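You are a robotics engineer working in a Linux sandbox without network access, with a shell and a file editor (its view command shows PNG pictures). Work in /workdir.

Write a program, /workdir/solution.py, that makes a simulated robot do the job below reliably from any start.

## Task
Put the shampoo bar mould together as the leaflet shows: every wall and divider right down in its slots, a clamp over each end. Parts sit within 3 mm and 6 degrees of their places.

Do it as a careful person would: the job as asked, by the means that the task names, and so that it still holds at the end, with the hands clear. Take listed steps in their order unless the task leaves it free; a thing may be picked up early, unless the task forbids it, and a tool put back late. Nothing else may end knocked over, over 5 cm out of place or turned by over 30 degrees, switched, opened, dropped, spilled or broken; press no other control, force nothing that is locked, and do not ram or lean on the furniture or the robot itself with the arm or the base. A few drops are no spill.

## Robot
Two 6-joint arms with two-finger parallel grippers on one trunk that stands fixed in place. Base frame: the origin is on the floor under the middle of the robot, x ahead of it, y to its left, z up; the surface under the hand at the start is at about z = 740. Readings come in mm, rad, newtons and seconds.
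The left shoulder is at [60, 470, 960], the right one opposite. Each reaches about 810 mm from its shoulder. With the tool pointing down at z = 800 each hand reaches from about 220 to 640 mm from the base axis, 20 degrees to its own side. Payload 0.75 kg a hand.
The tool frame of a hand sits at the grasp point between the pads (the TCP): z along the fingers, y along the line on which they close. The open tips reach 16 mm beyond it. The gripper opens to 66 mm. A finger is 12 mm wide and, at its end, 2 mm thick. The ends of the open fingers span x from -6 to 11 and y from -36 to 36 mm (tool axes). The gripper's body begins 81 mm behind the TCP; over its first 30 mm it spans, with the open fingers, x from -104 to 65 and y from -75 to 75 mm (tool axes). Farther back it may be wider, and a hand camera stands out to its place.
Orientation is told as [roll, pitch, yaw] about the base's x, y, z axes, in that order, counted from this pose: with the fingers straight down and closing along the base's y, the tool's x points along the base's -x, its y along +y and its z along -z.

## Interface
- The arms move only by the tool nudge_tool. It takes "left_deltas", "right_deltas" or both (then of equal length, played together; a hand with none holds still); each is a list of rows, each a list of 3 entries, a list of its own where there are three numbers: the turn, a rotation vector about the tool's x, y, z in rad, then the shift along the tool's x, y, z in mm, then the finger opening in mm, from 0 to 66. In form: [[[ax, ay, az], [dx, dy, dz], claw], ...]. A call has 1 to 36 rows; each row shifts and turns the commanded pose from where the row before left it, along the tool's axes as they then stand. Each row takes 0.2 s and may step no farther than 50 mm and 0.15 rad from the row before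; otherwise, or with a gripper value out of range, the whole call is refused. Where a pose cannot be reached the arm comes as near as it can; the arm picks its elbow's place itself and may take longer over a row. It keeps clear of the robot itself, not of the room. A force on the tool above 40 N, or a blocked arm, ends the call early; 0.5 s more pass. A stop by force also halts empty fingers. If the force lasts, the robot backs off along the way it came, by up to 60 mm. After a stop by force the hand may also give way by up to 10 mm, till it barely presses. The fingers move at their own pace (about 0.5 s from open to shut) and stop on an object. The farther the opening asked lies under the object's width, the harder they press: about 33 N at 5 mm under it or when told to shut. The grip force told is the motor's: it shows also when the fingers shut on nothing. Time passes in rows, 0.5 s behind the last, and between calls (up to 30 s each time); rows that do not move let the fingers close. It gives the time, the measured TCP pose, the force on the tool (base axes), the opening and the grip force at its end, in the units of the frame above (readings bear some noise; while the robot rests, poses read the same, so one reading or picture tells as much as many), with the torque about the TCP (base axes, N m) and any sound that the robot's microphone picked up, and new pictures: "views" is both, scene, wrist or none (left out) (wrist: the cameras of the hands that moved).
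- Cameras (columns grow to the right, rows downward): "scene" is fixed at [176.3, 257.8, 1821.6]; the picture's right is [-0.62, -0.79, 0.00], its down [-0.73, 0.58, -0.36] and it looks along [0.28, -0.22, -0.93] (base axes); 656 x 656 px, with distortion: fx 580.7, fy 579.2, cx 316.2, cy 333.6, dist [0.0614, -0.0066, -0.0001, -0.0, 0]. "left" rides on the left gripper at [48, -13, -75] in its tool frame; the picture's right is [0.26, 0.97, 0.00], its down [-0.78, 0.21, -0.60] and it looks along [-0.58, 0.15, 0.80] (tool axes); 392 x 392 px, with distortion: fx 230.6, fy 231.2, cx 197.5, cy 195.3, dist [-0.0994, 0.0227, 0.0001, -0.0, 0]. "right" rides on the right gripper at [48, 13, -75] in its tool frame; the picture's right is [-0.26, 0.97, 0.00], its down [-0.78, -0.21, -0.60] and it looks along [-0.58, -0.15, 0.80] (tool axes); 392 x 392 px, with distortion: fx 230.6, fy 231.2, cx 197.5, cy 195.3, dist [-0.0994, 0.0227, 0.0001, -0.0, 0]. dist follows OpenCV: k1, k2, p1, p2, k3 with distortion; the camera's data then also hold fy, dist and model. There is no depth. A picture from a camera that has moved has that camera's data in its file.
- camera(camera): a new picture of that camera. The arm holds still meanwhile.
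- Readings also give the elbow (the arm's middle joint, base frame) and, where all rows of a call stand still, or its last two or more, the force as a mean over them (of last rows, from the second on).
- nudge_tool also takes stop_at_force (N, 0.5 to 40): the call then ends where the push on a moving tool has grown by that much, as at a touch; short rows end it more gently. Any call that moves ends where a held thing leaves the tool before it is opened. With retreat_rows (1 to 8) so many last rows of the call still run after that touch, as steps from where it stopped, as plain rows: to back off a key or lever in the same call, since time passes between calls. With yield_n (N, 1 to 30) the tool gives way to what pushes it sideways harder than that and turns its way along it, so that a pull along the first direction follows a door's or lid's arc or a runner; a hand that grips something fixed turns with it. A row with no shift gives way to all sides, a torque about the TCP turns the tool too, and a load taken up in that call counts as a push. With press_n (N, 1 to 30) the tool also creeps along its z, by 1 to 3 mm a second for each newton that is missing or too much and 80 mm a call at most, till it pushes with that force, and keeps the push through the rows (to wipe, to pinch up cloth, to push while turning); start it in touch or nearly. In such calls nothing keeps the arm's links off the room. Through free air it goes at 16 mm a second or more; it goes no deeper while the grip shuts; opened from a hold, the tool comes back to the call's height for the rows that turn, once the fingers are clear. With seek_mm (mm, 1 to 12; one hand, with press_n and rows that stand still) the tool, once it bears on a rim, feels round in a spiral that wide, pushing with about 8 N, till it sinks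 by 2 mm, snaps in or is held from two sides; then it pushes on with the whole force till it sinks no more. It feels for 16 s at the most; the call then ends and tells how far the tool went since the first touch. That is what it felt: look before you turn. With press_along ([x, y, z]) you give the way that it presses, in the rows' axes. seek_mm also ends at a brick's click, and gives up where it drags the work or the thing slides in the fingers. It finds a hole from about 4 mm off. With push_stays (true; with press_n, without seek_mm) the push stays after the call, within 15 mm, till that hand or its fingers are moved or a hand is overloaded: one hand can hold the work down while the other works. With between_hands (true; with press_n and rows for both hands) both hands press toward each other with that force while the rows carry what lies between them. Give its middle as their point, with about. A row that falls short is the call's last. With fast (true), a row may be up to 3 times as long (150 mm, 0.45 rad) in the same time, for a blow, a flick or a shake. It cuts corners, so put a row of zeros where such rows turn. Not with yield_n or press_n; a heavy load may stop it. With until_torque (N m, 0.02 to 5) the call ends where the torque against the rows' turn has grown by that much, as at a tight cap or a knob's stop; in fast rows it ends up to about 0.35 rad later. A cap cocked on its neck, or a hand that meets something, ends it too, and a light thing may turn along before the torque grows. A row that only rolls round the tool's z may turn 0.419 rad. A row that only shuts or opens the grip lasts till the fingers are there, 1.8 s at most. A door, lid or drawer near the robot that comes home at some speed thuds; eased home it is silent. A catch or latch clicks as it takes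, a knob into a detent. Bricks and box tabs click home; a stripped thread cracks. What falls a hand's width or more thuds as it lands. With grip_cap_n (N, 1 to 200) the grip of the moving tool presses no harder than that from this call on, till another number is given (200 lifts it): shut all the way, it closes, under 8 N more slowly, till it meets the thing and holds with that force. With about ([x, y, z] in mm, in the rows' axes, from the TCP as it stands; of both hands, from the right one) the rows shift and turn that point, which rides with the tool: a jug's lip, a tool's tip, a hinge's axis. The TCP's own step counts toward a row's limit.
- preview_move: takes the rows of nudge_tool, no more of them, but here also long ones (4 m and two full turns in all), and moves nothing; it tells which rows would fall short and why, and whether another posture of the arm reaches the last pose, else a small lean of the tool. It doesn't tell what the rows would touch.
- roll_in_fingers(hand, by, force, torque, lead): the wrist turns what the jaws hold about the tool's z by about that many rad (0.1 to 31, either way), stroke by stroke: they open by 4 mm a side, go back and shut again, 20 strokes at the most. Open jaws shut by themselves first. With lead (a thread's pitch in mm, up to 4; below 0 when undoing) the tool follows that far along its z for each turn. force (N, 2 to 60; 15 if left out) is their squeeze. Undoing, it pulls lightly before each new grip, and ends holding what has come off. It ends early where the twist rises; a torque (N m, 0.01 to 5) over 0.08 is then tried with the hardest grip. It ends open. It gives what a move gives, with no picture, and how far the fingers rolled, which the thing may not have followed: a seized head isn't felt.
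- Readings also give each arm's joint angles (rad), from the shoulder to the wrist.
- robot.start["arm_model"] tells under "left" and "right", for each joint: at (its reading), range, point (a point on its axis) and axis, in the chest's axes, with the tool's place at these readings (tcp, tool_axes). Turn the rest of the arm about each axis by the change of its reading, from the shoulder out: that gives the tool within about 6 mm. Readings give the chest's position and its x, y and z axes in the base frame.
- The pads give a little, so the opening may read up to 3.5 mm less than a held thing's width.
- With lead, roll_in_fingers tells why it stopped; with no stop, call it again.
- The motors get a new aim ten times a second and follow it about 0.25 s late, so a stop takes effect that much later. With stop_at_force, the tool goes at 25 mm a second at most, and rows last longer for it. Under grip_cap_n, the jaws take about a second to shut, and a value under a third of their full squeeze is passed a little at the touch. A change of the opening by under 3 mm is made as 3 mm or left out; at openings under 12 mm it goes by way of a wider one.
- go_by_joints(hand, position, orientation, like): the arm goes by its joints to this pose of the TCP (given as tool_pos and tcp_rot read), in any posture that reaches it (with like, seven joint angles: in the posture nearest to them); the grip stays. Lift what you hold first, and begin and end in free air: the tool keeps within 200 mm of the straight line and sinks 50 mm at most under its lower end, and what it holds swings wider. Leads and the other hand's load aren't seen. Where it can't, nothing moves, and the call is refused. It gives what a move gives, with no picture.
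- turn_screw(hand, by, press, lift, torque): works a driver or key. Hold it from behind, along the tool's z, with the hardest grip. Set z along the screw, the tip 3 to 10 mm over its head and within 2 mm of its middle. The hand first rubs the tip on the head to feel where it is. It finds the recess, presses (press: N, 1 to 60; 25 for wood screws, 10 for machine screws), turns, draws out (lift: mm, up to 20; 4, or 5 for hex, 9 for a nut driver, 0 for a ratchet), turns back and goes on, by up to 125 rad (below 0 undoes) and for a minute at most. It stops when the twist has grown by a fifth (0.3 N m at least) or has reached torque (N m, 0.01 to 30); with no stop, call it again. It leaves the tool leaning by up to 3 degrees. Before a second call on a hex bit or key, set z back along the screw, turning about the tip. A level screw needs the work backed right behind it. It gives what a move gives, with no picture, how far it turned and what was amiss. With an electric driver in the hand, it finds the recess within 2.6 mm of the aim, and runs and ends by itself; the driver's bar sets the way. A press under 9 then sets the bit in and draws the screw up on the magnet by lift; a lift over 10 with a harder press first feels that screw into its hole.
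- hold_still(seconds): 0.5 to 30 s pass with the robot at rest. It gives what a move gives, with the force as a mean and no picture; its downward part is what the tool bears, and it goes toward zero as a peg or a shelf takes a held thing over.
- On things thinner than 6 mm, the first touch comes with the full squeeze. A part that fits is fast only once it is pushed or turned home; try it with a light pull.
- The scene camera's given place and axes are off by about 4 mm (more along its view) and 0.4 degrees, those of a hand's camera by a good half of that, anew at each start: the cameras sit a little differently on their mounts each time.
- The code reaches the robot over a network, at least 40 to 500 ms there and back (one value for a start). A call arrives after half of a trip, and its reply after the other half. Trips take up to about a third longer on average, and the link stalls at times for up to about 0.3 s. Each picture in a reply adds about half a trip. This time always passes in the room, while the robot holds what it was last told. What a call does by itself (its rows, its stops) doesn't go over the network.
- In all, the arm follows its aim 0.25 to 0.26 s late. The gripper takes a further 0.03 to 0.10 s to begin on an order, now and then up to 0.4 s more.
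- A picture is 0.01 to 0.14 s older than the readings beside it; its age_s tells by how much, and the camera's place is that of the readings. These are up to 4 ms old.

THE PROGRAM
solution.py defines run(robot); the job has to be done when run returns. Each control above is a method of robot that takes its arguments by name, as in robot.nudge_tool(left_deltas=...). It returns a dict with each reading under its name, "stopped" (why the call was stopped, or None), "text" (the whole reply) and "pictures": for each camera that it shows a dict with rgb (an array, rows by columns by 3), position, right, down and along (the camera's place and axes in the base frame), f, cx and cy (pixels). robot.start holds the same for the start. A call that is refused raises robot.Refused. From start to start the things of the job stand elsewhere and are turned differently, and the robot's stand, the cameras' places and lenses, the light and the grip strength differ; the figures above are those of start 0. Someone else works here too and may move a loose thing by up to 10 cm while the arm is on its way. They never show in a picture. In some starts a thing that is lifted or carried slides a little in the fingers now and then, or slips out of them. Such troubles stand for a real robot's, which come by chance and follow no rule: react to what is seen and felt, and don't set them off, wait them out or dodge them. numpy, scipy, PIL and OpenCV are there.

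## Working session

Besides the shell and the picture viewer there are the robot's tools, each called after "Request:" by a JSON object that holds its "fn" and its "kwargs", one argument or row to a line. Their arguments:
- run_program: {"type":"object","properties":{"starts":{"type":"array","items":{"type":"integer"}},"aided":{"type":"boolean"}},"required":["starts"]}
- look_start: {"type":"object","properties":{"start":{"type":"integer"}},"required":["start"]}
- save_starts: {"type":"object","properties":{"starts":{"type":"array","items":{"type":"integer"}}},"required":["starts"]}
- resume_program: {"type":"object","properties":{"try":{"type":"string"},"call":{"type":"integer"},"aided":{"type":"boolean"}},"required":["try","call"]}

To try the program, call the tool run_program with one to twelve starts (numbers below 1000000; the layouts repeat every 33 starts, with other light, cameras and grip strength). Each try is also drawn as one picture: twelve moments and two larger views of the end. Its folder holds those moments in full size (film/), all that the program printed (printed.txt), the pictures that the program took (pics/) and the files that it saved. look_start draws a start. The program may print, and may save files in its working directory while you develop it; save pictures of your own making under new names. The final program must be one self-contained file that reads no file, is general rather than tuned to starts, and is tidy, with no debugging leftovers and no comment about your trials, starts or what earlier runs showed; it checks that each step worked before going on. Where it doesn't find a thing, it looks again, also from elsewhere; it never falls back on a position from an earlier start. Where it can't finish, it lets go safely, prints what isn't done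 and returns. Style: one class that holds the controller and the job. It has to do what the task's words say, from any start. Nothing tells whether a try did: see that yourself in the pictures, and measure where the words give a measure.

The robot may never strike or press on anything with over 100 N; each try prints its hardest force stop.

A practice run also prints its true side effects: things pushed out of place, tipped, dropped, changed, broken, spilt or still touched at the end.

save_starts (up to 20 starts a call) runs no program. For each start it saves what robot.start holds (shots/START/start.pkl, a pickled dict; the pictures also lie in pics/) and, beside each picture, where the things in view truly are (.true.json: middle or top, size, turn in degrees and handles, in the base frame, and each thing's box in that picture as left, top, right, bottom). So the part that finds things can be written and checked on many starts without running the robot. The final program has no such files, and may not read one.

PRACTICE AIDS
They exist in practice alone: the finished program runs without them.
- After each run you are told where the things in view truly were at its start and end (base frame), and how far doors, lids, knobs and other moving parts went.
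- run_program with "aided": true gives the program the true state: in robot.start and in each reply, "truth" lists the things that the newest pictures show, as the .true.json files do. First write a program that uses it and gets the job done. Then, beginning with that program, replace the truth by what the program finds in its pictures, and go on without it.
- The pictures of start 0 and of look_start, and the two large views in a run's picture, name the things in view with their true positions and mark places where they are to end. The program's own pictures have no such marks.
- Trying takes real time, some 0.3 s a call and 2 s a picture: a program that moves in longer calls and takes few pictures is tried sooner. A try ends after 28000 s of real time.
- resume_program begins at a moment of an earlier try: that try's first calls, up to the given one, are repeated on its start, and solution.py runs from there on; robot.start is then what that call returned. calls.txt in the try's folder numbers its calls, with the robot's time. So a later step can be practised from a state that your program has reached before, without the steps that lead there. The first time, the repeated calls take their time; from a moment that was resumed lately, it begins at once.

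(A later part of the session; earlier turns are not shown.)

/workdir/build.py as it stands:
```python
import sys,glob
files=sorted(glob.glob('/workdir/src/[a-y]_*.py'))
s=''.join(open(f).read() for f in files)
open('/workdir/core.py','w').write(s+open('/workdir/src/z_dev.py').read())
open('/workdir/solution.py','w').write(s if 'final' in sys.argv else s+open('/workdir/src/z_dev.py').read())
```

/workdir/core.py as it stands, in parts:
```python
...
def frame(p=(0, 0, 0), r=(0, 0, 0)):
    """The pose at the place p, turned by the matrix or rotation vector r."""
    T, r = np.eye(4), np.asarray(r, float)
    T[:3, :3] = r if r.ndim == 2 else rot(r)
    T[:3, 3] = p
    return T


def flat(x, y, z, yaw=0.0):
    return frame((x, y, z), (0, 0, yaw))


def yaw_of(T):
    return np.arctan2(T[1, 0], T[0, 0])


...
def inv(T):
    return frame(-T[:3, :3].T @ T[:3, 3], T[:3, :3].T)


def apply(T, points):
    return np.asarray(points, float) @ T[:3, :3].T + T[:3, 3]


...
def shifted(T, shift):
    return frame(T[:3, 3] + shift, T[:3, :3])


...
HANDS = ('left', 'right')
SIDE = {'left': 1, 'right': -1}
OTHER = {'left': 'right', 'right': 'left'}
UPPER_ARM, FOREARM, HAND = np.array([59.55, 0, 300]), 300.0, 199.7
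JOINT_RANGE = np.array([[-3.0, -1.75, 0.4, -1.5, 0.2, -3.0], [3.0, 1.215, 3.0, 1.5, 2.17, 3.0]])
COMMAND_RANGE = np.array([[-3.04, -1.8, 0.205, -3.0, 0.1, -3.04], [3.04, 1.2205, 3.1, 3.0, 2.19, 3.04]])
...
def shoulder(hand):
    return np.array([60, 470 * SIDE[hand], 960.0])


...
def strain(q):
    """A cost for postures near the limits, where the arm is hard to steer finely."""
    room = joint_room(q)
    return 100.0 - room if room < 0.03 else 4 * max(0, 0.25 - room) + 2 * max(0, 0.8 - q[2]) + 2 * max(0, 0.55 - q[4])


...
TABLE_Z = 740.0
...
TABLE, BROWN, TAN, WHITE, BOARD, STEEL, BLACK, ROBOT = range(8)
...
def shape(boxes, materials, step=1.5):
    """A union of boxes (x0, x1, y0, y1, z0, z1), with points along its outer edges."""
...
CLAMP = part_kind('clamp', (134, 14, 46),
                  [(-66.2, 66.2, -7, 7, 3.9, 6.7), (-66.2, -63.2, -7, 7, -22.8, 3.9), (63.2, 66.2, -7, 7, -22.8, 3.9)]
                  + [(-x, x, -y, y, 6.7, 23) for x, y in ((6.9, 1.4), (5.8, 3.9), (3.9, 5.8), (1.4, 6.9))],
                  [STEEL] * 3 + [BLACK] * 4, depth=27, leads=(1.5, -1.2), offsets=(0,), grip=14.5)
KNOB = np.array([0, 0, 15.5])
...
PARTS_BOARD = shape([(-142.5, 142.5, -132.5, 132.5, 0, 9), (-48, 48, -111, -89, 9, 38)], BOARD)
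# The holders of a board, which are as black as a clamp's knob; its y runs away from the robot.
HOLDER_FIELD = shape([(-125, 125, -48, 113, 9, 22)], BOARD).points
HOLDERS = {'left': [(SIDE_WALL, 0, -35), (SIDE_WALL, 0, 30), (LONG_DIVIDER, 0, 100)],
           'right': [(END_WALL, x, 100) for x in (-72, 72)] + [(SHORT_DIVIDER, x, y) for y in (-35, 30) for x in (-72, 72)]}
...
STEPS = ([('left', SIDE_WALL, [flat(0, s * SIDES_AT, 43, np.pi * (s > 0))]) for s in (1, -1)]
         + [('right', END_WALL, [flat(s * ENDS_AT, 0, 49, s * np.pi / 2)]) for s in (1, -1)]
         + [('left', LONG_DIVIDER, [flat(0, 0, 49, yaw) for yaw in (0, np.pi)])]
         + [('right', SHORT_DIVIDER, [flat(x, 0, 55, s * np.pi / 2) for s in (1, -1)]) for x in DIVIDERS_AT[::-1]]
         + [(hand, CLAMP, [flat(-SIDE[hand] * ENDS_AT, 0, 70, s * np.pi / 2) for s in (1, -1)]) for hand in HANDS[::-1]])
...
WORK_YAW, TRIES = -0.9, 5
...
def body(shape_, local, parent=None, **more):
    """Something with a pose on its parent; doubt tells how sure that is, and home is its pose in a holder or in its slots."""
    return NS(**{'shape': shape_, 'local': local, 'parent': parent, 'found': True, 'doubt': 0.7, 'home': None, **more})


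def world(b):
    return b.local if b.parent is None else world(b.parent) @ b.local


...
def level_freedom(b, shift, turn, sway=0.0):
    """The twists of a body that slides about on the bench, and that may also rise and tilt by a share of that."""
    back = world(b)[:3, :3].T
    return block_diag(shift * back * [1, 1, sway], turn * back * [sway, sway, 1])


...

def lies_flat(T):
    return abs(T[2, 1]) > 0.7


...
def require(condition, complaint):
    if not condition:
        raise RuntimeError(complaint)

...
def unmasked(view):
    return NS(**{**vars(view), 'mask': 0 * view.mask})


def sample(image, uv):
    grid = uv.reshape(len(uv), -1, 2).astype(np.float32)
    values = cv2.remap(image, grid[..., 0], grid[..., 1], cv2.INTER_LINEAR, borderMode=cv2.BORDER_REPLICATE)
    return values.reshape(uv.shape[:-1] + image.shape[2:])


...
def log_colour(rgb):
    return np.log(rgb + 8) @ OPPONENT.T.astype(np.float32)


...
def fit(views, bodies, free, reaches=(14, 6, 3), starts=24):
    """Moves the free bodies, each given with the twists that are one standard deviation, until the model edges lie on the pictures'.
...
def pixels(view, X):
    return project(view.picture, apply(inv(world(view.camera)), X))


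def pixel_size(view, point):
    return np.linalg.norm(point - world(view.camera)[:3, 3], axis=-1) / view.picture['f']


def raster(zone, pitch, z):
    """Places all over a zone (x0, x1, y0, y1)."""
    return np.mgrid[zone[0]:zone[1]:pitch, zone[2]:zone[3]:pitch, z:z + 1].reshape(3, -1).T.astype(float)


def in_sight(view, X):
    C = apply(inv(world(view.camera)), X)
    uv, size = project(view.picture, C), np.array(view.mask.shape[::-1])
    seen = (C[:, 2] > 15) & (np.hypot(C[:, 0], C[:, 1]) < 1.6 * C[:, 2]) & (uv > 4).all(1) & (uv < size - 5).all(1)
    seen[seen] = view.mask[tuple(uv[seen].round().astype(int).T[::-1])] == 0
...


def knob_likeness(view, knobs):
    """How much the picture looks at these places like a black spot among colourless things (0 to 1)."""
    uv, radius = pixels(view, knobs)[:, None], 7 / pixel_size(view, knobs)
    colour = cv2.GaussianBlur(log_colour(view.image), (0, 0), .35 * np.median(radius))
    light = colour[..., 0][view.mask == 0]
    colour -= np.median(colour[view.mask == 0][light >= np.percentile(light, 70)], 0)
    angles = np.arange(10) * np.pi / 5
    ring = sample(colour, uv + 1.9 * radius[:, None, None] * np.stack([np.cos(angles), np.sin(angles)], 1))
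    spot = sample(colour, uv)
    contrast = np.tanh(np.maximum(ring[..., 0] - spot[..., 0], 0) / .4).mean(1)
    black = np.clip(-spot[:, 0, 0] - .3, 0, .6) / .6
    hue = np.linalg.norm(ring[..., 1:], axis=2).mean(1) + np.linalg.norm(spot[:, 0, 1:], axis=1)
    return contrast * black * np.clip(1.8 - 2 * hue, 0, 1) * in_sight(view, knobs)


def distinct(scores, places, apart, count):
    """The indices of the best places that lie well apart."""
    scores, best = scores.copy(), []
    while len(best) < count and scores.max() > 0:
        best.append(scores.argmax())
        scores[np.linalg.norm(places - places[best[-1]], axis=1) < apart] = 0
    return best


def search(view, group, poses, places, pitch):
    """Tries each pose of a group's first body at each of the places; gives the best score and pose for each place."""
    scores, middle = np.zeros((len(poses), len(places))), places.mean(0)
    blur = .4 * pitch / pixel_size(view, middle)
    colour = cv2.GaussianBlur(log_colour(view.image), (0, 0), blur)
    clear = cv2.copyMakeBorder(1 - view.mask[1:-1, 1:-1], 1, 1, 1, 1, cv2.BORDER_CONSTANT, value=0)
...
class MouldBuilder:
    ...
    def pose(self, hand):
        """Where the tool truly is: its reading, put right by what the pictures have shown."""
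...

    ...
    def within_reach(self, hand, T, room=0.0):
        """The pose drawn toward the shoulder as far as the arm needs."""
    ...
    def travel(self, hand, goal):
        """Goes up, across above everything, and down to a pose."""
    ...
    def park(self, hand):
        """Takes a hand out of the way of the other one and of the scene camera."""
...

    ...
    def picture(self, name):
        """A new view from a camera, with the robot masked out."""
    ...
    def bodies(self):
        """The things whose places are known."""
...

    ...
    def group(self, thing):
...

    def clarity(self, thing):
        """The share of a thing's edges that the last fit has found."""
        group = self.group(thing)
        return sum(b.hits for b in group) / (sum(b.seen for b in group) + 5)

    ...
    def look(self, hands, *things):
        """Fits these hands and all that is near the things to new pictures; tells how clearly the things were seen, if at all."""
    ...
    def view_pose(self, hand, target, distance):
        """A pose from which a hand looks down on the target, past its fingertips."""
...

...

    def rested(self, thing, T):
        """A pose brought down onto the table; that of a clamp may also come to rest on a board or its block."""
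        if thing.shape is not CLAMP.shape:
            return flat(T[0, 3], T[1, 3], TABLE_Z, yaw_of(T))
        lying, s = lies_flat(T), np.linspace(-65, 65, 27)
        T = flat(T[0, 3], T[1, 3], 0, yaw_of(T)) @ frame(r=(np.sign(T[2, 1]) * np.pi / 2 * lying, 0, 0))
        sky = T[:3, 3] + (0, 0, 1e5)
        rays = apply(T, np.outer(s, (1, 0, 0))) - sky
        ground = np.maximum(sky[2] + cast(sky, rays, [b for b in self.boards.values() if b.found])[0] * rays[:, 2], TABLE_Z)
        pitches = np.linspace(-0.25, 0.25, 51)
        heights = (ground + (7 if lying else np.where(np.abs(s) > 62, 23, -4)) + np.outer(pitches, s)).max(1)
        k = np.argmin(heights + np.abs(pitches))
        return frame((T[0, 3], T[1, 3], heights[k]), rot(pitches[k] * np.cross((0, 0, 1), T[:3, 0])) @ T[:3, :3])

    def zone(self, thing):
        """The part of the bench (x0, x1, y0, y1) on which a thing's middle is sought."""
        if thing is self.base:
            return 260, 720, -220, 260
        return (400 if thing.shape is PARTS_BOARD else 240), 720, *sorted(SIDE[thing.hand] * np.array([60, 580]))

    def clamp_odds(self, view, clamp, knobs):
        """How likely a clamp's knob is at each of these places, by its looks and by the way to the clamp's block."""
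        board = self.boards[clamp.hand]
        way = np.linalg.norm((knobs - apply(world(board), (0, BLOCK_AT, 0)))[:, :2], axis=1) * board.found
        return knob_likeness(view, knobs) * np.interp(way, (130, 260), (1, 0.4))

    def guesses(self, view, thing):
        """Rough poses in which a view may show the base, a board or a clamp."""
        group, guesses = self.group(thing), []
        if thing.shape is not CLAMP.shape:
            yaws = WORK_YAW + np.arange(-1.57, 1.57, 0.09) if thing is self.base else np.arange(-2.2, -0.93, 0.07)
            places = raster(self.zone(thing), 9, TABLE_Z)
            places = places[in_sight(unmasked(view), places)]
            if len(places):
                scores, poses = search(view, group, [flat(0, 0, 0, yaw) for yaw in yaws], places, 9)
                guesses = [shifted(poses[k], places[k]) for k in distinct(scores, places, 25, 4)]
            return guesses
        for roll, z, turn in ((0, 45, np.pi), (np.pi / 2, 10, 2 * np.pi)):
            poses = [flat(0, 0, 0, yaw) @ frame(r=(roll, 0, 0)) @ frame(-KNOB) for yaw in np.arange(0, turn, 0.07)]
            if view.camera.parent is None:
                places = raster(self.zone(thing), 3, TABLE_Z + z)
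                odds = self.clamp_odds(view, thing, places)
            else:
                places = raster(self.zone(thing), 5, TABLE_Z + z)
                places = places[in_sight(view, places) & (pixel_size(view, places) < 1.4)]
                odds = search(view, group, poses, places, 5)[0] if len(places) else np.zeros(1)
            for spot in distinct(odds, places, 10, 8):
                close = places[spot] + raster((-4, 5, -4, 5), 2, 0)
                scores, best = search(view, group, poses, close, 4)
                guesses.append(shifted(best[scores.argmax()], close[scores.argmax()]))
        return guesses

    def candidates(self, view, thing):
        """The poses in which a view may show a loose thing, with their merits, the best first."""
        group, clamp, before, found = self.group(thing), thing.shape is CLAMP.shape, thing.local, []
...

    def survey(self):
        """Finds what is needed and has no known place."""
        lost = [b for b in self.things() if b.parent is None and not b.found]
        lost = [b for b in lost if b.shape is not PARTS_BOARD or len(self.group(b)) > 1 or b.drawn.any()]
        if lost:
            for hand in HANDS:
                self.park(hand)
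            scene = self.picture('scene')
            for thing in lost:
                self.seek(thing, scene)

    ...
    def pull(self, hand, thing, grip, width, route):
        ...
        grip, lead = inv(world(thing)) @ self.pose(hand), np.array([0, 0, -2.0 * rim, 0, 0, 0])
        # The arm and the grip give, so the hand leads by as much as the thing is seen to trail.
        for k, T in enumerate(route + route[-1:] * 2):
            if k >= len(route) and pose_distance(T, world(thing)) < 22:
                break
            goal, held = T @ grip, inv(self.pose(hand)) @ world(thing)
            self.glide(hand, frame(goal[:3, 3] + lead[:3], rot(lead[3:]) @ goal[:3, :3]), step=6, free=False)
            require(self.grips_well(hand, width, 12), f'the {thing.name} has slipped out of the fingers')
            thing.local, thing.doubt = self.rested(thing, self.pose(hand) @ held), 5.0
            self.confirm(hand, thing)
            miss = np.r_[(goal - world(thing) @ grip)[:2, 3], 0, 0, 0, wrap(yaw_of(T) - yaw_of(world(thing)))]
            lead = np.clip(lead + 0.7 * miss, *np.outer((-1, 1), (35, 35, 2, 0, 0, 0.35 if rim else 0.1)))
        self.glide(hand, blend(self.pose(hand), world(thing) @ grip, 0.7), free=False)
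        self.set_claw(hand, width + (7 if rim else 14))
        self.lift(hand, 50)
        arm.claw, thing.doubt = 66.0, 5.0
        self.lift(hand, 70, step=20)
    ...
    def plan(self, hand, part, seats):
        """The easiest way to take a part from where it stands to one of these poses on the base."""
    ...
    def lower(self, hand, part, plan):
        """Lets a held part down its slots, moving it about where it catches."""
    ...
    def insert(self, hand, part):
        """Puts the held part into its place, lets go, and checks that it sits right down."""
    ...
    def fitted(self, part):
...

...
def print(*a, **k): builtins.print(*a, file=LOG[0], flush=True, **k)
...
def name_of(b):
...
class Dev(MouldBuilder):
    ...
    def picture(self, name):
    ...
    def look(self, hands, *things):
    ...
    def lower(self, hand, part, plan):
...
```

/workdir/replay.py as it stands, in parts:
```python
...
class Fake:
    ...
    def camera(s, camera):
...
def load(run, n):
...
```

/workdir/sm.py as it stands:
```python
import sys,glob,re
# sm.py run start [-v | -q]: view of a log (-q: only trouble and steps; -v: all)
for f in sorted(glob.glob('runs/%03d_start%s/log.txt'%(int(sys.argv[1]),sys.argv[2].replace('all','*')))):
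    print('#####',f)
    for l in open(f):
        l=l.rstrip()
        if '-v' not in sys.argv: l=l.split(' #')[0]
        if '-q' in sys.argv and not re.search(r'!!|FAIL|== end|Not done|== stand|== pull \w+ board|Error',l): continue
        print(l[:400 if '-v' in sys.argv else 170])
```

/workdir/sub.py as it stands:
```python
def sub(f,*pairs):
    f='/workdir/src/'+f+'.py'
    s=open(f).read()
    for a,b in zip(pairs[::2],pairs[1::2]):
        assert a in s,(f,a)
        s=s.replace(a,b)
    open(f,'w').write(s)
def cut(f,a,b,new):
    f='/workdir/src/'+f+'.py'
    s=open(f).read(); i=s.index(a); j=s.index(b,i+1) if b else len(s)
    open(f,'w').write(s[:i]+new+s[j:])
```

```bash
cd /workdir && cp solution.py sol_024.py && python sm.py 24 all -q | cut -c1-150 | awk '/#####/{n=0} {n++; if(n<=16 || /== end|Not done/) print}'; grep -hoE '^  in[0-9] \w+' runs/024*/log.txt | sort | uniq -c | tr '\n' ' '; grep -c "== pull" runs/024*/log.txt | tr '\n' ' ' | sed 's/runs.024_//g;s/.log.txt//g'
```

```text
##### runs/024_start120/log.txt
  !! stop right [654 -376 817] t 260.8 ): the force on the tool passed its limit at 40 N  []
  !! stop right [656 -378 827] t 265.2 ): the force on the tool passed its limit at 40 N  []
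  !! SETBACK the end wall is not in the fingers t 266.7 L 35 l w 65.9 z 948 r w 0.0 z 827
  !! stop right [658 -340 846] t 317.1 ): the force on the tool passed its limit at 40 N  []
  !! stop right [651 -343 807] t 322.9 ): the force on the tool passed its limit at 40 N  []
  !! stop right [653 -242 820] t 393.1 ): the force on the tool passed its limit at 40 N  []
  !! stop right [660 -241 849] t 395.9 ): the force on the tool passed its limit at 40 N  []
    L45 FAIL end 0.00 rel [-8.6 -7.3 8.3]
  !! SETBACK the end wall is not seen in the fingers t 412.5 L 46 l w 65.9 z 954 r w 8.5 z 906
    L49 FAIL end 0.00 rel [-8.9 -8.5 7.3]
  !! SETBACK the end wall is not seen in the fingers t 447.5 L 50 l w 65.9 z 954 r w 8.5 z 910
  !! stop right [372 -280 822] t 866.7 e tool; the commanded pose is now the measured one []
  !! SETBACK the clamp has slipped out of the fingers t 866.7 L 89 l w 65.9 z 951 r w 0.0 z 822
== end t 1012.8 fitted 11
##### runs/024_start121/log.txt
== end t 758.7 fitted 11
##### runs/024_start122/log.txt
  !! NOT IN1 long near [7.0 -0.8 50.3] far [8.1 -0.3 29.1] F [-2 5 4]
  !! NOT IN2 long near [0.9 -0.8 47.8] far [0.9 -0.3 49.9] F [-3 5 1]
== end t 752.4 fitted 11
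##### runs/024_start123/log.txt
  !! NOT IN3 side near [0.6 -1.3 8.5] far [0.6 -0.7 9.8] F [-0 2 1]
== end t 807.6 fitted 11
##### runs/024_start124/log.txt
== end t 824.8 fitted 11
##### runs/024_start125/log.txt
  !! stop right [657 -333 819] t 264.6 ): the force on the tool passed its limit at 40 N  []
  !! stop right [662 -332 825] t 266.1 ): the force on the tool passed its limit at 40 N  []
== end t 766.3 fitted 11
##### runs/024_start126/log.txt
    L11 FAIL base 0.00 abs [35.2 65.8] yaw 7 true -173
  !! SETBACK the base is not where it was t 68.6 L 11 l w 65.9 z 970 r w 65.9 z 825
  !! NOT IN1 end near [-1.5 0.9 50.2] far [-1.4 0.7 53.9] F [1 -0 2]
  !! NOT IN1 end near [-2.0 2.1 49.7] far [-2.0 2.5 50.8] F [0 -1 6]
  !! NOT IN2 end near [0.1 0.9 48.8] far [0.1 0.4 50.0] F [-5 -6 -1]
== end t 1020.5 fitted 11
##### runs/024_start127/log.txt
== end t 865.6 fitted 11
##### runs/024_start128/log.txt
== end t 702.0 fitted 11
##### runs/024_start129/log.txt
  !! sits not [-10.3 -1.1 12.2 -10.6 -1.0 0.4]
  !! sits not [-3.5 -0.8 12.2 -3.8 -0.6 1.2]
  !! SETBACK the side wall does not sit right down t 178.5 L 28 l w 26.1 z 855 r w 65.8 z 916
  !! stop right [661 -258 809] t 378.1 ): the force on the tool passed its limit at 40 N  []
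  !! stop right [667 -254 842] t 382.8 ): the force on the tool passed its limit at 40 N  []
  !! sits not [15.9 -2.0 0.3 9.3 -1.8 52.5]
    L63 FAIL long 0.00 rel [-5.9 2.4 -26.0]
  !! sits not [15.9 -2.0 0.3 9.3 -1.8 52.5]
  !! SETBACK the long divider does not sit right down t 512.4 L 63 l w 17.7 z 860 r w 65.8 z 947
  !! sits not [1.5 -1.5 -0.3 1.4 -1.0 3.7]
== end t 980.2 fitted 11
##### runs/024_start130/log.txt
  !! NOT IN1 side near [0.1 -3.3 12.8] far [0.1 -4.2 12.7] F [-4 5 7]
  !! stop right [434 -322 828] t 679.3 e tool; the commanded pose is now the measured one []
  !! SETBACK the clamp has slipped out of the fingers t 679.3 L 81 l w 65.6 z 946 r w 0.0 z 828
  !! sits not [0.4 -3.2 -0.8 0.4 -2.7 -0.6]
  !! sits not [-0.4 -2.9 -0.1 -0.4 -2.3 -0.1]
  !! SETBACK the clamp does not sit right down t 828.3 L 96 l w 28.2 z 870 r w 66.0 z 970
== end t 910.5 fitted 11
##### runs/024_start131/log.txt
== end t 660.6 fitted 11
     23   in1 clamp      18   in1 end       6   in1 long      40   in1 short      10   in1 side       2   in2 clamp       5   in2 end       5   in2 long       8   in2 short      13   in2 side       1   in3 end       2   in3 long       2   in3 side start120:1 start121:1 start122:1 start123:1 start124:1 start125:2 start126:2 start127:1 start128:1 start129:1 start130:1 start131:1 
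```

```bash
cd /workdir && python sm.py 24 120 -v | grep -A22 "pick right end" | head -34 | cut -c1-260 | sed -E 's/# .*s (left|right) jump/\1 jump/'; python sm.py 24 129 -v | grep -B5 -A3 "stop right .661" | cut -c1-260| sed -E 's/# .*s (left|right) jump/\1 jump/'
```

```text
== pick right end [651 -355 774] t 238.2
    L34 base 0.95 abs [-1.0 9.2] yaw -60 true -59 left jump [-0.6 1.6 -0.9] [0.4 -0.5 -0.0] q [1.00 0.26 1.81 -0.19 0.34 0.25]
    L35 end 0.96 abs [-1.4 -0.7 0.0] dyaw 0 tilt 0 right jump [-1.6 -0.4 -0.7] [-0.3 -1.2 -0.8] q [0.29 1.10 0.42 -0.18 1.61 1.81]
  !! stop right [654 -376 817] t 260.8 ): the force on the tool passed its limit at 40 N  []
  !! stop right [656 -378 827] t 265.2 ): the force on the tool passed its limit at 40 N  []
  !! SETBACK the end wall is not in the fingers t 266.7 L 35 l w 65.9 z 948 r w 0.0 z 827
    C36 scene base [0.94 0.65] abs [-4.1 -1.1] yaw -59 true -59
== pick right end [651 -356 774] t 290.8
    L37 base 0.93 abs [-1.1 4.6] yaw -60 true -59 left jump [0.5 -2.6 -0.0] [-0.5 0.2 0.3] q [1.01 0.28 1.78 -0.14 0.35 0.21]
    L38 end 0.94 abs [-2.5 -1.5 0.0] dyaw -1 tilt 0 right jump [-0.3 -0.5 -1.0] [-0.1 0.8 -0.4] q [0.26 1.09 0.46 0.03 1.58 1.76]
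  !! stop right [658 -340 846] t 317.1 ): the force on the tool passed its limit at 40 N  []
  !! stop right [651 -343 807] t 322.9 ): the force on the tool passed its limit at 40 N  []
  plan cost 0.39 tilt 0 lean 0 tips [-14 0 6] w 9.1 # q [0.79 0.83 1.11 0.01 1.15 0.20]
    L39 end 0.88 rel [-2.6 0.0 0.1] left jump [0.0 -1.1 0.5] [0.2 0.1 -0.2] q [1.01 0.27 1.78 -0.15 0.34 0.22] right jump [0.4 -7.8 3.6]
    L40 end 0.88 rel [-1.7 0.1 0.9] left jump [0.0 0.0 0.2] [0.0 0.0 -0.0] q [1.01 0.27 1.78 -0.15 0.34 0.22] right jump [-0.0 -0.1 0.6] 
    L41 end 0.90 rel [-2.3 -0.1 1.0] left jump [-0.3 -0.0 0.0] [0.0 -0.1 -0.0] q [1.01 0.27 1.78 -0.15 0.34 0.22] right jump [0.1 -0.1 -0
  in1 end  near [4.0 -0.4 40.9] far [4.0 -0.0 43.0] F [-1 -1 3] # slip [-2.6 0.2 -12.3 -0.6 6.9 0.2]
  down 14s near [1.8 0.0 -0.0] far [1.8 0.6 0.7] F [12 12 -4] # slip [-2.6 0.2 -12.3 -0.6 6.9 0.2]
    L42 end 0.94 rel [-2.6 -0.8 0.4] left jump [0.0 -0.4 -0.0] [0.0 0.0 0.0] q [1.01 0.27 1.78 -0.15 0.34 0.22] right jump [-0.0 0.2 0.8]
  sits [-1.9 -0.5 0.3 -1.9 -0.2 0.6]
== pick right end [648 -210 774] t 373.5
    L43 base 0.88 abs [-0.7 4.8] yaw -60 true -59 left jump [2.0 -1.2 0.3] [0.1 0.3 0.2] q [1.03 -0.42 2.55 -0.36 0.29 0.48]
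    L44 end 0.91 abs [-3.4 1.1 0.0] dyaw -1 tilt 0 right jump [-2.2 1.4 -2.2] [1.0 1.3 0.4] q [0.18 1.11 0.48 0.46 1.45 -1.50]
  !! stop right [653 -242 820] t 393.1 ): the force on the tool passed its limit at 40 N  []
  !! stop right [660 -241 849] t 395.9 ): the force on the tool passed its limit at 40 N  []
  plan cost 0.77 tilt 2 lean -24 tips [26 -0 6] w 8.7 # q [1.21 0.89 1.07 -0.38 0.84 0.85]
    L45 FAIL end 0.00 rel [-8.6 -7.3 8.3] left jump [0.0 0.0 0.0] [0.0 0.0 0.0] q [1.03 -0.42 2.56 -0.37 0.29 0.49] right jump [0.0 0.0 0.0] [0.0 0.0 0.0] q [1.22 0.72 1.05 -0.36 0.98 0.80]
    L46 base 0.82 abs [-0.7 4.8] yaw -60 true -59 left jump [0.1 -0.2 -0.1] [-0.1 -0.1 -0.0] q [1.03 -0.42 2.56 -0.37 0.29 0.49]
  !! SETBACK the end wall is not seen in the fingers t 412.5 L 46 l w 65.9 z 954 r w 8.5 z 906
    C47 scene base [0.94 0.67] abs [-4.1 -1.4] yaw -59 true -59
    L48 base 0.87 abs [-0.5 4.4] yaw -60 true -59 left jump [-0.1 -0.4 0.3] [-0.1 0.1 0.1] q [1.06 -0.42 2.55 -0.39 0.28 0.52]
    L49 FAIL end 0.00 rel [-8.9 -8.5 7.3] left jump [0.0 0.0 0.0] [0.0 0.0 0.0] q [1.06 -0.42 2.56 -0.38 0.29 0.50] right jump [0.0 0.0 0.0] [0.0 0.0 0.0] q [1.21 0.75 0.98 -0.33 1.04 0.77]
    L50 base 0.84 abs [-0.4 4.4] yaw -60 true -59 left jump [-0.0 0.1 -0.1] [0.0 0.1 0.0] q [1.06 -0.42 2.56 -0.38 0.29 0.50]
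  !! SETBACK the end wall is not seen in the fingers t 447.5 L 50 l w 65.9 z 954 r w 8.5 z 910
    L48 end 0.94 rel [-2.6 0.3 0.2] left jump [0.4 -0.3 0.2] [0.2 0.1 -0.0] q [1.07 0.21 1.89 -0.16 0.28 0.23] right jump [0.4 -0.4 0.1] [0.2 0.2 -0.0] q [0.85 0.4
  sits [0.2 0.5 -0.1 0.2 0.3 0.5]
== pick right end [658 -270 774] t 357.1
    L49 base 0.89 abs [11.1 6.7] yaw -49 true 132 left jump [3.6 3.4 1.4] [0.2 -0.0 0.1] q [1.23 -0.45 2.61 -0.46 0.29 0.60]
    L50 end 0.91 abs [7.3 0.3 -0.0] dyaw -2 tilt 0 right jump [-1.4 -2.3 -3.7] [0.6 -1.1 -0.2] q [0.18 1.07 0.54 0.34 1.45 -1.37]
  !! stop right [661 -258 809] t 378.1 ): the force on the tool passed its limit at 40 N  []
  !! stop right [667 -254 842] t 382.8 ): the force on the tool passed its limit at 40 N  []
  plan cost 0.71 tilt 2 lean -18 tips [-14 0 6] w 8.7 # q [1.24 0.86 1.09 -0.21 0.90 0.66]
    L51 end 0.88 rel [-0.9 -0.8 0.4] left jump [0.4 -0.5 0.3] [0.1 0.1 0.0] q [1.24 -0.45 2.60 -0.49 0.30 0.62] right jump [4.2 -5.9 1.8] [0.2 -0.9 -1.0] q [1.24 0.66 1.17 -0.21 0.96 0.67]
```

```bash
cd /workdir; awk '$2>252 && $2<268' runs/024_start120/calls.txt; cat > solution.py <<'EOF'
def run(robot):
    print(robot.start['text'][:1500])
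    robot.camera(camera='right')
    robot.camera(camera='scene')
EOF
```

```text
119 253.4 s nudge_tool
120 254.5 s nudge_tool
121 254.9 s camera
122 255.6 s camera
123 258.5 s nudge_tool
124 260.8 s nudge_tool
125 263.2 s nudge_tool
126 265.2 s nudge_tool
127 266.7 s nudge_tool
128 267.8 s nudge_tool
```

Request:
{"fn": "resume_program", "kwargs": {
  "try": "024_start120",
  "call": 124,
  "aided": true
}}

```text
start 120: the program ran to its end; ended at 262 s after 2 calls; force stops 1, the hardest at 40 N; side effects: none; picture: runs/025_start120/film.png
truly, at the start (base frame, mm): mould base middle [560.0, 18.0, 752.0], turned -88.0 degrees; mould side middle [523.0, 315.0, 780.0], turned -90.0 degrees; mould end middle [650.0, -211.0, 774.0], turned -89.0 degrees; mould clamp middle [374.0, -280.0, 767.0], turned -135.0 degrees; mould side middle [588.0, 315.0, 780.0], turned -90.0 degrees; mould end middle [652.0, -355.0, 774.0], turned -89.0 degrees; mould clamp middle [378.0, 354.0, 767.0], turned -1.0 degrees; long divider middle [658.0, 315.0, 774.0], turned -90.0 degrees; short divider middle [515.0, -213.0, 780.0], turned -89.0 degrees; short divider middle [518.0, -357.0, 780.0], turned -89.0 degrees; short divider middle [580.0, -212.0, 780.0], turned -89.0 degrees; short divider middle [582.0, -356.0, 780.0], turned -89.0 degrees; parts board middle [558.0, 315.0, 759.0], turned -90.0 degrees; parts board middle [551.0, -285.0, 759.0], turned -89.0 degrees
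truly, at the end (base frame, mm): mould base middle [403.0, 12.0, 752.0], turned -59.0 degrees; mould side middle [452.0, 41.0, 783.0], turned 121.0 degrees; mould end middle [650.0, -211.0, 774.0], turned -89.0 degrees; mould clamp middle [374.0, -280.0, 767.0], turned -135.0 degrees; mould side middle [356.0, -17.0, 783.0], turned -59.0 degrees; mould end middle [652.0, -355.0, 774.0], turned -89.0 degrees; mould clamp middle [376.0, 357.0, 767.0], turned 2.0 degrees; long divider middle [656.0, 319.0, 774.0], turned -91.0 degrees; short divider middle [515.0, -213.0, 780.0], turned -89.0 degrees; short divider middle [518.0, -357.0, 780.0], turned -89.0 degrees; short divider middle [580.0, -212.0, 780.0], turned -89.0 degrees; short divider middle [582.0, -356.0, 780.0], turned -89.0 degrees; parts board middle [551.0, -285.0, 759.0], turned -89.0 degrees; teal t-shirt middle [556.0, -568.0, 776.0], its own corners (two of the hem, then the upper outer ends) [[569.0, -650.0, 746.0], [552.0, -581.0, 745.0], [660.0, -521.0, 745.0], [481.0, -625.0, 745.0]], the middle of its top edge [581.0, -490.0, 750.0], 19% lying open; laundry tub middle [565.0, -576.0, 782.0], turned -90.0 degrees; parts board middle [556.0, 322.0, 759.0], turned -91.0 degrees
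time_s: 260.8
left_tool_pos: [356.5, 29.2, 944.9]
left_tcp_rot: [-0.007, -0.74, -0.901]
left_contact_force: [1.4, -2.6, 1.5]
left_ft_torque: [0.26, 0.05, 0.02]
left_width: 65.9
left_finger_force: 0.0
left_joint angles: [1.002, 0.255, 0.0, 1.813, -0.185, 0.34, 0.248]
left_elbow: [132.1, 358.1, 1235.0]
right_tool_pos: [658.2, -374.6, 816.2]
right_tcp_rot: [0.04, -0.065, -1.501]
right_contact_force: [10.9, 1.9, -0.8]
right_ft_torque: [-0.08, 0.21, 0.0]
right_width: 33.0
right_finger_force: 0.2
right_joint angles: [0.18, 1.162, 0.0, 0.44, -0.068, 1.506, 1.682]
right_elbow: [354.2, -415.9, 1025.0]
right joints allow a turn about the tool's z of: [1.222, -4.712]
chest position: [0.1, -0.0, 960.0]
chest axes: [[1.0, 0.0, 0.0], [0.0, 1.0, 0.0], [0.0, 0.0, 1.0]]
stops so far: 1, the hardest at 40 N
stopped in row 7 (right hand): the force on the tool passed its limit at 40 N (the readings are from after the stop); the commanded pose is now the measured one
```

```bash
cd /workdir && python build.py && cat > t16.py <<'EOF'
from replay import *
import re
rows=[]
for run in sorted(glob.glob('runs/02[24]_start*')):
    L=open(run+'/log.txt').read().split('\n')
    for i,l in enumerate(L):
        if l.startswith('== pick') and (' end ' in l or ' long ' in l or ' short ' in l or ' side ' in l):
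            ns=[int(re.search(r'L(\d+)',x).group(1)) for x in L[i+1:i+3] if re.search(r'^    L\d+ (end|long|short|side)',x)]
            if not ns: continue
            m,h,t=load(run,ns[0]); part=t[0]
            if part.parent is m.base or world(part)[0,3]<560: continue
            seats=[s for _,k,s in STEPS if k is part.kind][sum(m.fitted(p) for p in m.parts if p.kind is part.kind)]
            out=[]
            for q2 in (0.4,0.5,0.56,0.62):
                JOINT_RANGE[0,2]=q2
                p=m.plan(h[0],part,seats)
                out+=[np.degrees(p.tilt) if p.cost<np.inf else 99]
            rows.append((name_of(part),out))
for k in ('side','end','long','short'):
    a=np.array([o for n,o in rows if n==k]); print(k,len(a)); print(np.percentile(a,(50,75,90,100),axis=0))
EOF
python t16.py
```

```text
side 20
[[0. 0. 0. 0.]
 [0. 0. 0. 0.]
 [0. 0. 0. 0.]
 [0. 0. 0. 0.]]
end 43
[[ 3.1  3.1  4.1  5.2]
 [ 5.2  6.2  6.2  6.2]
 [ 6.2  6.2  7.   7.2]
 [ 7.2  7.2  7.2 99. ]]
long 21
[[ 0.   0.   1.   2.1]
 [ 0.   1.   2.1  3.1]
 [ 2.1  2.1  3.1  4.1]
 [ 8.3  8.3  9.3 10.3]]
short 42
[[0. 0. 0. 0.]
 [0. 0. 0. 0.]
 [0. 0. 0. 0.]
 [0. 0. 0. 0.]]
```

```bash
cd /workdir && python - <<'EOF'
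from sub import *
sub('b_arm', "[-3.0, -1.75, 0.4, -1.5, 0.2, -3.0]", "[-3.0, -1.75, 0.56, -1.5, 0.2, -3.0]", " + 2 * max(0, 0.8 - q[2])", "",
"JOINT_RANGE = ", "# The elbow is kept well bent, since a straight arm reads its own friction as a great force.\nJOINT_RANGE = ")
EOF
python build.py; python sm.py 24 129 -v | sed -E 's/# \*?[a-z]+ [0-9]+.*//' | grep -B10 -A3 "sits not .-10\|sits not .15.9" | cut -c1-150 | head -48; python sm.py 24 122 -v | sed -E 's/# \*?[a-z]+ [0-9]+.*//'| grep -B6 -A9 "NOT IN1 long" | cut -c1-150
```

```text
    L21 base 0.93 abs [9.1 8.5] yaw -49 true 132 
    L22 side 0.95 abs [2.9 1.6 0.0] dyaw 0 tilt 0 
  plan cost 0.10 tilt 0 lean -18 tips [0 0 12] w 11.3 # q [0.92 0.62 1.56 0.01 0.63 0.04]
    L23 side 0.89 rel [-0.9 -1.4 0.5] 
    L24 side 0.87 rel [-1.0 -1.2 -0.4] 
    L25 side 0.86 rel [-1.2 -1.4 0.2] 
    L26 side 0.86 rel [-0.7 -1.7 0.1] 
  in2 side near [0.2 -0.6 7.0] far [0.2 -1.2 9.3] F [9 -11 -6] # slip [-0.4 0.1 1.3 0.3 0.2 -0.1]
  down 13s near [-9.2 -0.6 3.6] far [-9.2 -0.8 7.1] F [-8 10 5] # slip [-0.4 0.1 1.3 0.3 0.2 -0.1]
    L27 side 0.91 rel [-1.1 -1.7 0.2] 
  !! sits not [-10.3 -1.1 12.2 -10.6 -1.0 0.4]
    L28 side 0.84 rel [5.6 -1.4 0.9] 
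  !! sits not [-3.5 -0.8 12.2 -3.8 -0.6 1.2]
  !! SETBACK the side wall does not sit right down t 178.5 L 28 l w 26.1 z 855 r w 65.8 z 916
--
    L56 long 0.93 abs [3.7 -2.5 0.0] dyaw 0 tilt 0 
  plan cost 0.51 tilt 1 lean -18 tips [-40 0 6] w 2.9 # q [1.05 0.53 1.73 -0.08 0.55 0.23]
    L57 base 0.96 abs [10.9 6.9] yaw -50 true 132 
    L58 long 0.89 rel [0.6 1.3 -0.5] 
    L59 long 0.88 rel [0.0 1.3 -0.9] 
    L60 long 0.88 rel [0.1 0.7 -0.5] 
    L61 long 0.88 rel [0.2 0.5 -0.7] 
  in2 long near [0.8 -0.4 43.9] far [0.8 1.2 46.7] F [4 -6 1] # slip [-0.4 -0.2 1.7 -0.2 -0.3 -0.1]
  down 22s near [-7.4 -1.3 11.1] far [-7.2 -1.7 20.1] F [10 -14 1] # slip [-0.4 -0.2 1.7 -0.2 -0.3 -0.1]
    L62 long 0.89 rel [0.4 0.5 -0.5] 
  !! sits not [15.9 -2.0 0.3 9.3 -1.8 52.5]
    L63 FAIL long 0.00 rel [-5.9 2.4 -26.0] 
  !! sits not [15.9 -2.0 0.3 9.3 -1.8 52.5]
  !! SETBACK the long divider does not sit right down t 512.4 L 63 l w 17.7 z 860 r w 65.8 z 947
    C64 scene base [0.92 0.67] abs [6.4 -1.0] yaw -48 true 132
== pick left long [348 -10 815] t 533.5
    L46 base 0.95 abs [-6.1 -0.1] yaw -58 true -58 
    L47 long 0.92 abs [-3.9 -12.7 0.0] dyaw -3 tilt 0 
  plan cost 0.10 tilt 0 lean -18 tips [0 0 6] w 3.1 # q [1.08 0.78 1.25 -0.06 0.82 0.09]
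    L48 long 0.82 rel [1.1 0.4 -0.4] 
    L49 long 0.84 rel [0.3 0.5 0.0] 
    L50 long 0.84 rel [0.5 0.6 -0.4] 
  !! NOT IN1 long near [7.0 -0.8 50.3] far [8.1 -0.3 29.1] F [-2 5 4] # slip [-2.8 -0.5 -0.2 -0.5 8.0 0.1]
    L51 long 0.80 rel [0.9 0.9 -0.1] 
    L52 long 0.80 rel [0.6 0.7 -0.1] 
    L53 long 0.78 rel [0.7 0.6 -0.1] 
  !! NOT IN2 long near [0.9 -0.8 47.8] far [0.9 -0.3 49.9] F [-3 5 1] # slip [-3.0 -0.5 -0.2 -0.5 8.4 0.2]
    L54 long 0.82 rel [0.9 1.3 -0.1] 
    L55 long 0.80 rel [1.3 0.9 -0.4] 
  in1 long near [0.4 -0.1 38.4] far [0.5 0.9 47.0] F [-1 4 3] # slip [-2.8 -0.5 -0.4 -0.5 8.4 0.1]
  down 7s  near [-0.7 -0.4 -1.4] far [-0.6 -1.1 0.4] F [1 -2 4] # slip [-2.8 -0.5 -0.4 -0.5 8.4 0.1]
    L56 long 0.92 rel [0.2 0.8 -0.0] 
```

```bash
cd /workdir && cat > t17.py <<'EOF'
from replay import *
import re,sys
def errors(truth):
    b=[t for t in truth if t['name']=='mould base'][-1]; B=flat(*b['centre'][:2],740,np.radians(b['yaw'])); out=[]
    for t in truth:
        if t['name']=='mould clamp':
            p=apply(inv(B),t['centre'])
            if abs(p[2]-70)<5: out.append((abs(p[0])-105,p[1],p[2]-70))
    return out
m,h,t=load('24:130',95); print([x for x in m.robot.truth if 'clamp' in x['name']][:1])
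for run in sorted(glob.glob('runs/02[24]_start*')):
    L=open(run+'/log.txt').read().split('\n'); s=run[5:]
    for i,l in enumerate(L):
        if 'sits' in l and ' clamp ' in L[i-1] and 'down' in L[i-2]:
            n=int(re.search(r'L(\d+)',L[i-1]).group(1)); m,h,t=load(run,n)
            tr=m.robot.truth; b=[x for x in tr if x['name']=='mould base']; c=[x for x in tr if x['name']=='mould clamp']
            c=min(c,key=lambda x:np.linalg.norm(world(t[0])[:3,3]-x['centre']))
            seat=m.arms[h[1]].plan.seat
            B=flat(*b[0]['centre'][:2],740,np.radians(b[0]['yaw'])); 
            if B[0,0]<0: B=B@flat(0,0,0,np.pi)
            e=apply(inv(B@seat),c['centre']); est=np.array(re.findall(r'-?\d+\.\d',l),float); dn=np.array(re.findall(r'-?\d+\.\d',L[i-2])[:6],float)
            s+=' | %s true %.1f est %.1f arm %.1f'%(h[1][0],e[1],est[[1,4]].mean(),dn[[1,4]].mean())
    print(s)
EOF
python t17.py
```

```text
[{'name': 'mould clamp', 'centre': [411.0, -120.0, 810.0], 'size': [134.0, 14.0, 46.0], 'yaw': 36.0, 'tilt': 0, 'foot_top_z': [787.0, 833.0]}]
022_start104
022_start106 | r true -112.8 est -0.5 arm -0.3 | r true -157.8 est -0.4 arm -0.2 | r true 0.0 est -1.1 arm -0.4 | l true -2.0 est -1.6 arm -1.1
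022_start109 | r true -201.4 est -0.0 arm 0.6 | r true 1.4 est 0.8 arm 1.2 | l true -0.8 est -0.3 arm -1.6
022_start110
022_start111 | r true 1.1 est 0.0 arm 0.7 | l true -1.8 est -1.2 arm -1.1
022_start112 | r true -129.5 est -0.8 arm -1.3 | r true 174.5 est 0.3 arm 0.6 | r true -1.2 est -0.5 arm 0.9 | l true -7.4 est -6.8 arm -6.8 | l true -1.5 est -1.4 arm -2.5
022_start113 | r true -114.6 est -0.5 arm 1.4 | r true 0.0 est -1.3 arm -1.0 | l true -1.3 est -0.9 arm -0.8
022_start114 | r true 2.8 est 1.4 arm 1.0 | l true -0.0 est 1.2 arm -0.0
022_start115 | r true -167.9 est -0.7 arm 0.2 | r true -212.9 est 0.3 arm 1.1 | r true 0.1 est -0.8 arm 0.6 | l true -1.0 est -1.9 arm -3.5
022_start116 | r true -179.3 est -0.6 arm 0.6 | r true -0.1 est -0.3 arm -0.1 | l true 0.4 est 0.4 arm -0.5
022_start117
022_start118
024_start120 | r true -130.9 est -0.3 arm 0.3 | r true -204.6 est -0.1 arm -0.1 | r true -0.5 est -1.2 arm -0.7 | l true 0.3 est -0.5 arm -0.2
024_start121 | r true -171.7 est 0.0 arm 0.5 | r true -216.7 est 0.1 arm -0.1 | r true 1.4 est 0.2 arm 0.5 | l true -1.2 est -1.1 arm -0.6
024_start122 | r true -160.0 est 0.0 arm 0.6 | r true -205.0 est 0.6 arm 1.0 | r true 1.2 est 0.1 arm 0.1 | l true -2.1 est -1.7 arm -2.0
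024_start123 | r true -144.3 est -0.1 arm 0.8 | r true -189.6 est 0.2 arm 0.6 | r true 1.1 est 0.1 arm -0.0 | l true -0.2 est -0.1 arm -2.5
024_start124 | r true 0.1 est 0.2 arm 0.8 | l true -0.9 est -0.4 arm 0.4
024_start125 | l true -92.7 est -1.4 arm -1.1 | r true -93.6 est 0.4 arm 0.9 | r true -138.6 est -0.0 arm 0.1 | r true -178.6 est 0.2 arm 0.2 | r true 0.3 est -1.0 arm 0.5 | l true -0.4 est -0.2 arm 1.0
024_start126 | r true -194.7 est 0.2 arm 0.1 | r true -0.5 est -0.7 arm -0.4 | l true 0.5 est 0.9 arm -0.3
024_start127 | r true -187.4 est 0.2 arm 0.9 | r true -0.1 est -0.4 arm 0.9 | l true -0.3 est 0.7 arm 0.9
024_start128 | r true 1.5 est 0.8 arm 1.4 | l true 0.5 est 1.2 arm 0.5
024_start129 | r true 0.2 est -1.2 arm -0.6 | l true -0.9 est -0.8 arm -0.6
024_start130 | r true -185.7 est -0.9 arm 0.1 | r true -230.1 est 0.6 arm 0.9 | r true 0.6 est 0.4 arm 1.5 | l true -3.4 est -3.0 arm -3.4 | l true 0.8 est 1.2 arm 1.4
024_start131 | l true -172.7 est -1.4 arm -1.2 | r true -43.0 est -0.8 arm -0.2 | r true -88.0 est -0.9 arm -1.1 | r true 1.5 est -1.0 arm -0.3 | l true -0.1 est -0.2 arm -1.3
```

```bash
cd /workdir && cp -r src src_024
cat > p8.py <<'EOF'
from sub import *
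cut('d_vis', "def knob_likeness(view, knobs):", "def distinct(", '''def knob_likeness(view, knobs):
    """How much the picture looks at these places like a black spot of a knob's size (0 to 1)."""
    radius, seen = 7 / pixel_size(view, knobs.mean(0)), in_sight(view, knobs)
    colour = cv2.GaussianBlur(log_colour(view.image), (0, 0), .35 * radius)
    light = colour[..., 0]
    colour -= np.median(colour[light >= np.percentile(light[view.mask == 0], 70)], 0)
    ring = [np.roll(light, np.round(1.9 * radius * np.array([np.cos(a), np.sin(a)])).astype(int), (0, 1))
            for a in np.arange(10) * np.pi / 5]
    contrast = np.tanh(np.maximum(ring - light, 0) / .4).mean(0)
    spots = contrast * np.clip(-light / .6 - .5, 0, 1) * np.clip(1.6 - 3 * np.linalg.norm(colour[..., 1:], axis=2), 0, 1)
    return spots[tuple((pixels(view, knobs).T[::-1] * seen).round().astype(int))] * seen


def clamp_poses(views, knob, count):
    """The poses of a clamp with its knob at a place that lay most of its edges on edges in the views."""
    angles = np.mgrid[0:2 * np.pi:np.pi / 8, -1.05:1.1:.15, 0:np.pi:np.pi / 40].reshape(3, -1).T
    turns, steel = Rotation.from_euler('xyz', angles).as_matrix(), np.flatnonzero(CLAMP.shape.points[:, 2] < 7)[::5]
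    X = knob + (CLAMP.shape.points[steel] - KNOB) @ turns.transpose(0, 2, 1)
    along, scores = CLAMP.shape.along[steel] @ turns.transpose(0, 2, 1), np.ones(len(turns))
    for view in views:
        colour, uv = cv2.GaussianBlur(log_colour(view.image), (0, 0), 1.2), pixels(view, X)
        across = (pixels(view, X + along) - uv)[..., ::-1] * [1, -1]
        across *= 2 / (np.linalg.norm(across, axis=2, keepdims=True) + 1e-9)
        step = np.linalg.norm(sample(colour, uv + across) - sample(colour, uv - across), axis=2)
        scores *= (np.tanh(step / .3) * (1 - sample(view.mask, uv))).mean(1)
    return [frame(knob, turns[k]) @ frame(-KNOB) for k in distinct(scores, turns.reshape(-1, 9), .55, count)]


''')
cut('f_find', "    def rested(self, thing, T):", "    def survey(self):", '''    def zone(self, thing):
        """The part of the bench (x0, x1, y0, y1) on which a thing's middle is sought."""
        if thing is self.base:
            return 260, 720, -220, 260
        if thing.shape is PARTS_BOARD:
            return 400, 720, *sorted(SIDE[thing.hand] * np.array([60, 580]))
        x, y, _ = world(thing)[:3, 3] if thing.local[2, 3] else apply(world(self.boards[thing.hand]), (0, -140, 0))
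        return x - 180, x + 180, y - 180, y + 180

    def candidates(self, view, thing):
        """The poses in which a view may show the base or a board, with their merits, the best first."""
        yaws = WORK_YAW + np.arange(-1.57, 1.57, 0.09) if thing is self.base else np.arange(-2.2, -0.93, 0.07)
        group, places, found = self.group(thing), raster(self.zone(thing), 9, TABLE_Z), []
        places = places[in_sight(unmasked(view), places)]
        if len(places):
            scores, poses = search(view, group, [flat(0, 0, 0, yaw) for yaw in yaws], places, 9)
            for k in distinct(scores, places, 25, 4):
                thing.local = shifted(poses[k], places[k])
                fit([view], group, [(thing, level_freedom(thing, 8, 0.06, 0.6))], (round(16 / pixel_size(view, places[k])), 4, 3))
                found.append((self.clarity(thing, 20), on_table(thing.local)))
        return sorted(found, key=lambda f: -f[0])

    def clamp_candidates(self, views, clamp, target):
        """The poses in which two views may show a clamp near the target, with their merits, the best first."""
        x, y, _ = target
        places, found = np.vstack([raster((x - 140, x + 140, y - 140, y + 140), 3, TABLE_Z + z) for z in range(7, 115, 4)]), []
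        near = [b for b in self.bodies() if np.linalg.norm(world(b)[:3, 3] - target) < 300]
        odds = np.prod([knob_likeness(view, places) for view in views], 0)
        for other in near:
            odds *= other.shape is not CLAMP.shape or np.linalg.norm(places - apply(world(other), KNOB), axis=1) > 20
        for knob in places[distinct(odds * (odds > 0.4 * odds.max()), places, 18, 5)]:
            for clamp.local in clamp_poses(views, knob, 5):
                fit(views, near + [clamp], [(clamp, np.diag([3, 3, 3, 0.2, 0.1, 0.1]))], (9, 5, 3), 12)
                found.append((self.clarity(clamp, 30), clamp.local))
            if max(merit for merit, _ in found) > 0.78:
                break
        return sorted(found, key=lambda f: -f[0])

    def close_look(self, thing, target):
        """Goes to look for a thing at a target, from two sides if it is a clamp, and gives its candidates."""
        hand = min((hand for hand in HANDS if self.arms[hand].held is None), key=lambda hand: np.linalg.norm(shoulder(hand) - target))
        marks = [b for b in (self.base, *self.boards.values()) if b.found]
        self.park(OTHER[hand])
        self.arms[hand].claw = 66.0
        if thing.shape is not CLAMP.shape:
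            self.travel(hand, self.view_pose(hand, target, 330))
            return self.candidates(self.picture(hand), thing)
        middle, views = self.view_pose(hand, target, 230), []
        for aside in (-35, 35):
            self.travel(hand, self.within_reach(hand, middle @ frame((0, aside, 0))))
            self.look([hand], min(marks, key=lambda b: np.linalg.norm(world(b)[:3, 3] - target)))
            views.append(self.picture(hand))
            views[-1].camera = body(None, world(views[-1].camera))
        return self.clamp_candidates(views, thing, target)

    def seek(self, thing, scene):
        """Finds a loose thing: in the scene's picture if that shows it well, else from close by, likely places first."""
        before, places, visited = thing.local, raster(self.zone(thing), 3, TABLE_Z + 25), []
        middle, found = places.mean(0), [] if thing.shape is CLAMP.shape else self.candidates(scene, thing)
        targets = [T[:3, 3] for _, T in found[:3]]
        if thing.shape is CLAMP.shape:
            odds = knob_likeness(scene, places) * np.exp(-0.5 * (np.linalg.norm(places - middle, axis=1) / 110) ** 2)
            targets = list(places[distinct(odds, places, 60, 2)])
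        targets += sorted(middle + raster((-100, 101, -100, 101), 100, 0), key=lambda place: np.linalg.norm(place - middle))
        while not found or found[0][0] < 0.73:
            thing.local = before
            targets = [place for place in targets if all(np.linalg.norm(place - seen) > 45 for seen in visited)]
            require(targets, f'the {thing.name} is not to be found')
            visited.append(targets[0])
            found = self.close_look(thing, targets[0])
        thing.local, thing.found, thing.doubt = found[0][1], True, 5.0

''')
sub('f_find', '''    def clarity(self, thing):
        """The share of a thing's edges that the last fit has found."""''', '''    def clarity(self, thing, caution=5):
        """The share of a thing's edges that the last fit has found; it is less if only few were in view."""''', "for b in group) + 5)", "for b in group) + caution)")
sub('c_parts', '''def lies_flat(T):
    return abs(T[2, 1]) > 0.7
''', '''def on_table(T):
    return flat(T[0, 3], T[1, 3], TABLE_Z, yaw_of(T))
''', """# The holders of a board, which are as black as a clamp's knob; its y runs away from the robot.
HOLDER_FIELD = shape([(-125, 125, -48, 113, 9, 22)], BOARD).points
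""", """# The parts in the holders of each hand's board, whose y runs away from the robot.
""")
sub('g_job', "self.rested(thing, self.pose(hand) @ held)", "on_table(self.pose(hand) @ held)")
EOF
python p8.py; grep -n "lies_flat\|rested" src/*.py | cut -c1-140; python - <<'EOF'
import sys; sys.path.insert(0,'/workdir')
from core import *
print(len(CLAMP.shape.points), (CLAMP.shape.points[:,2]<7).sum())
EOF
```

```text
src/g_job.py:249:        require(not lies_flat(world(clamp)), 'the clamp does not stand')
src/g_job.py:279:        part.local, part.found, part.doubt, arm.held = self.rested(part, part.local), True, 5.0, None
src/g_job.py:414:        if self.arms[hand].held is None and lies_flat(world(part)):
src/z_dev.py:90:        print('    C%d %s %s %s %s' % (self.shot, name[0], name_of(thing), F([f[0] for f in found[:1] + [g for g in found if
828 612
```

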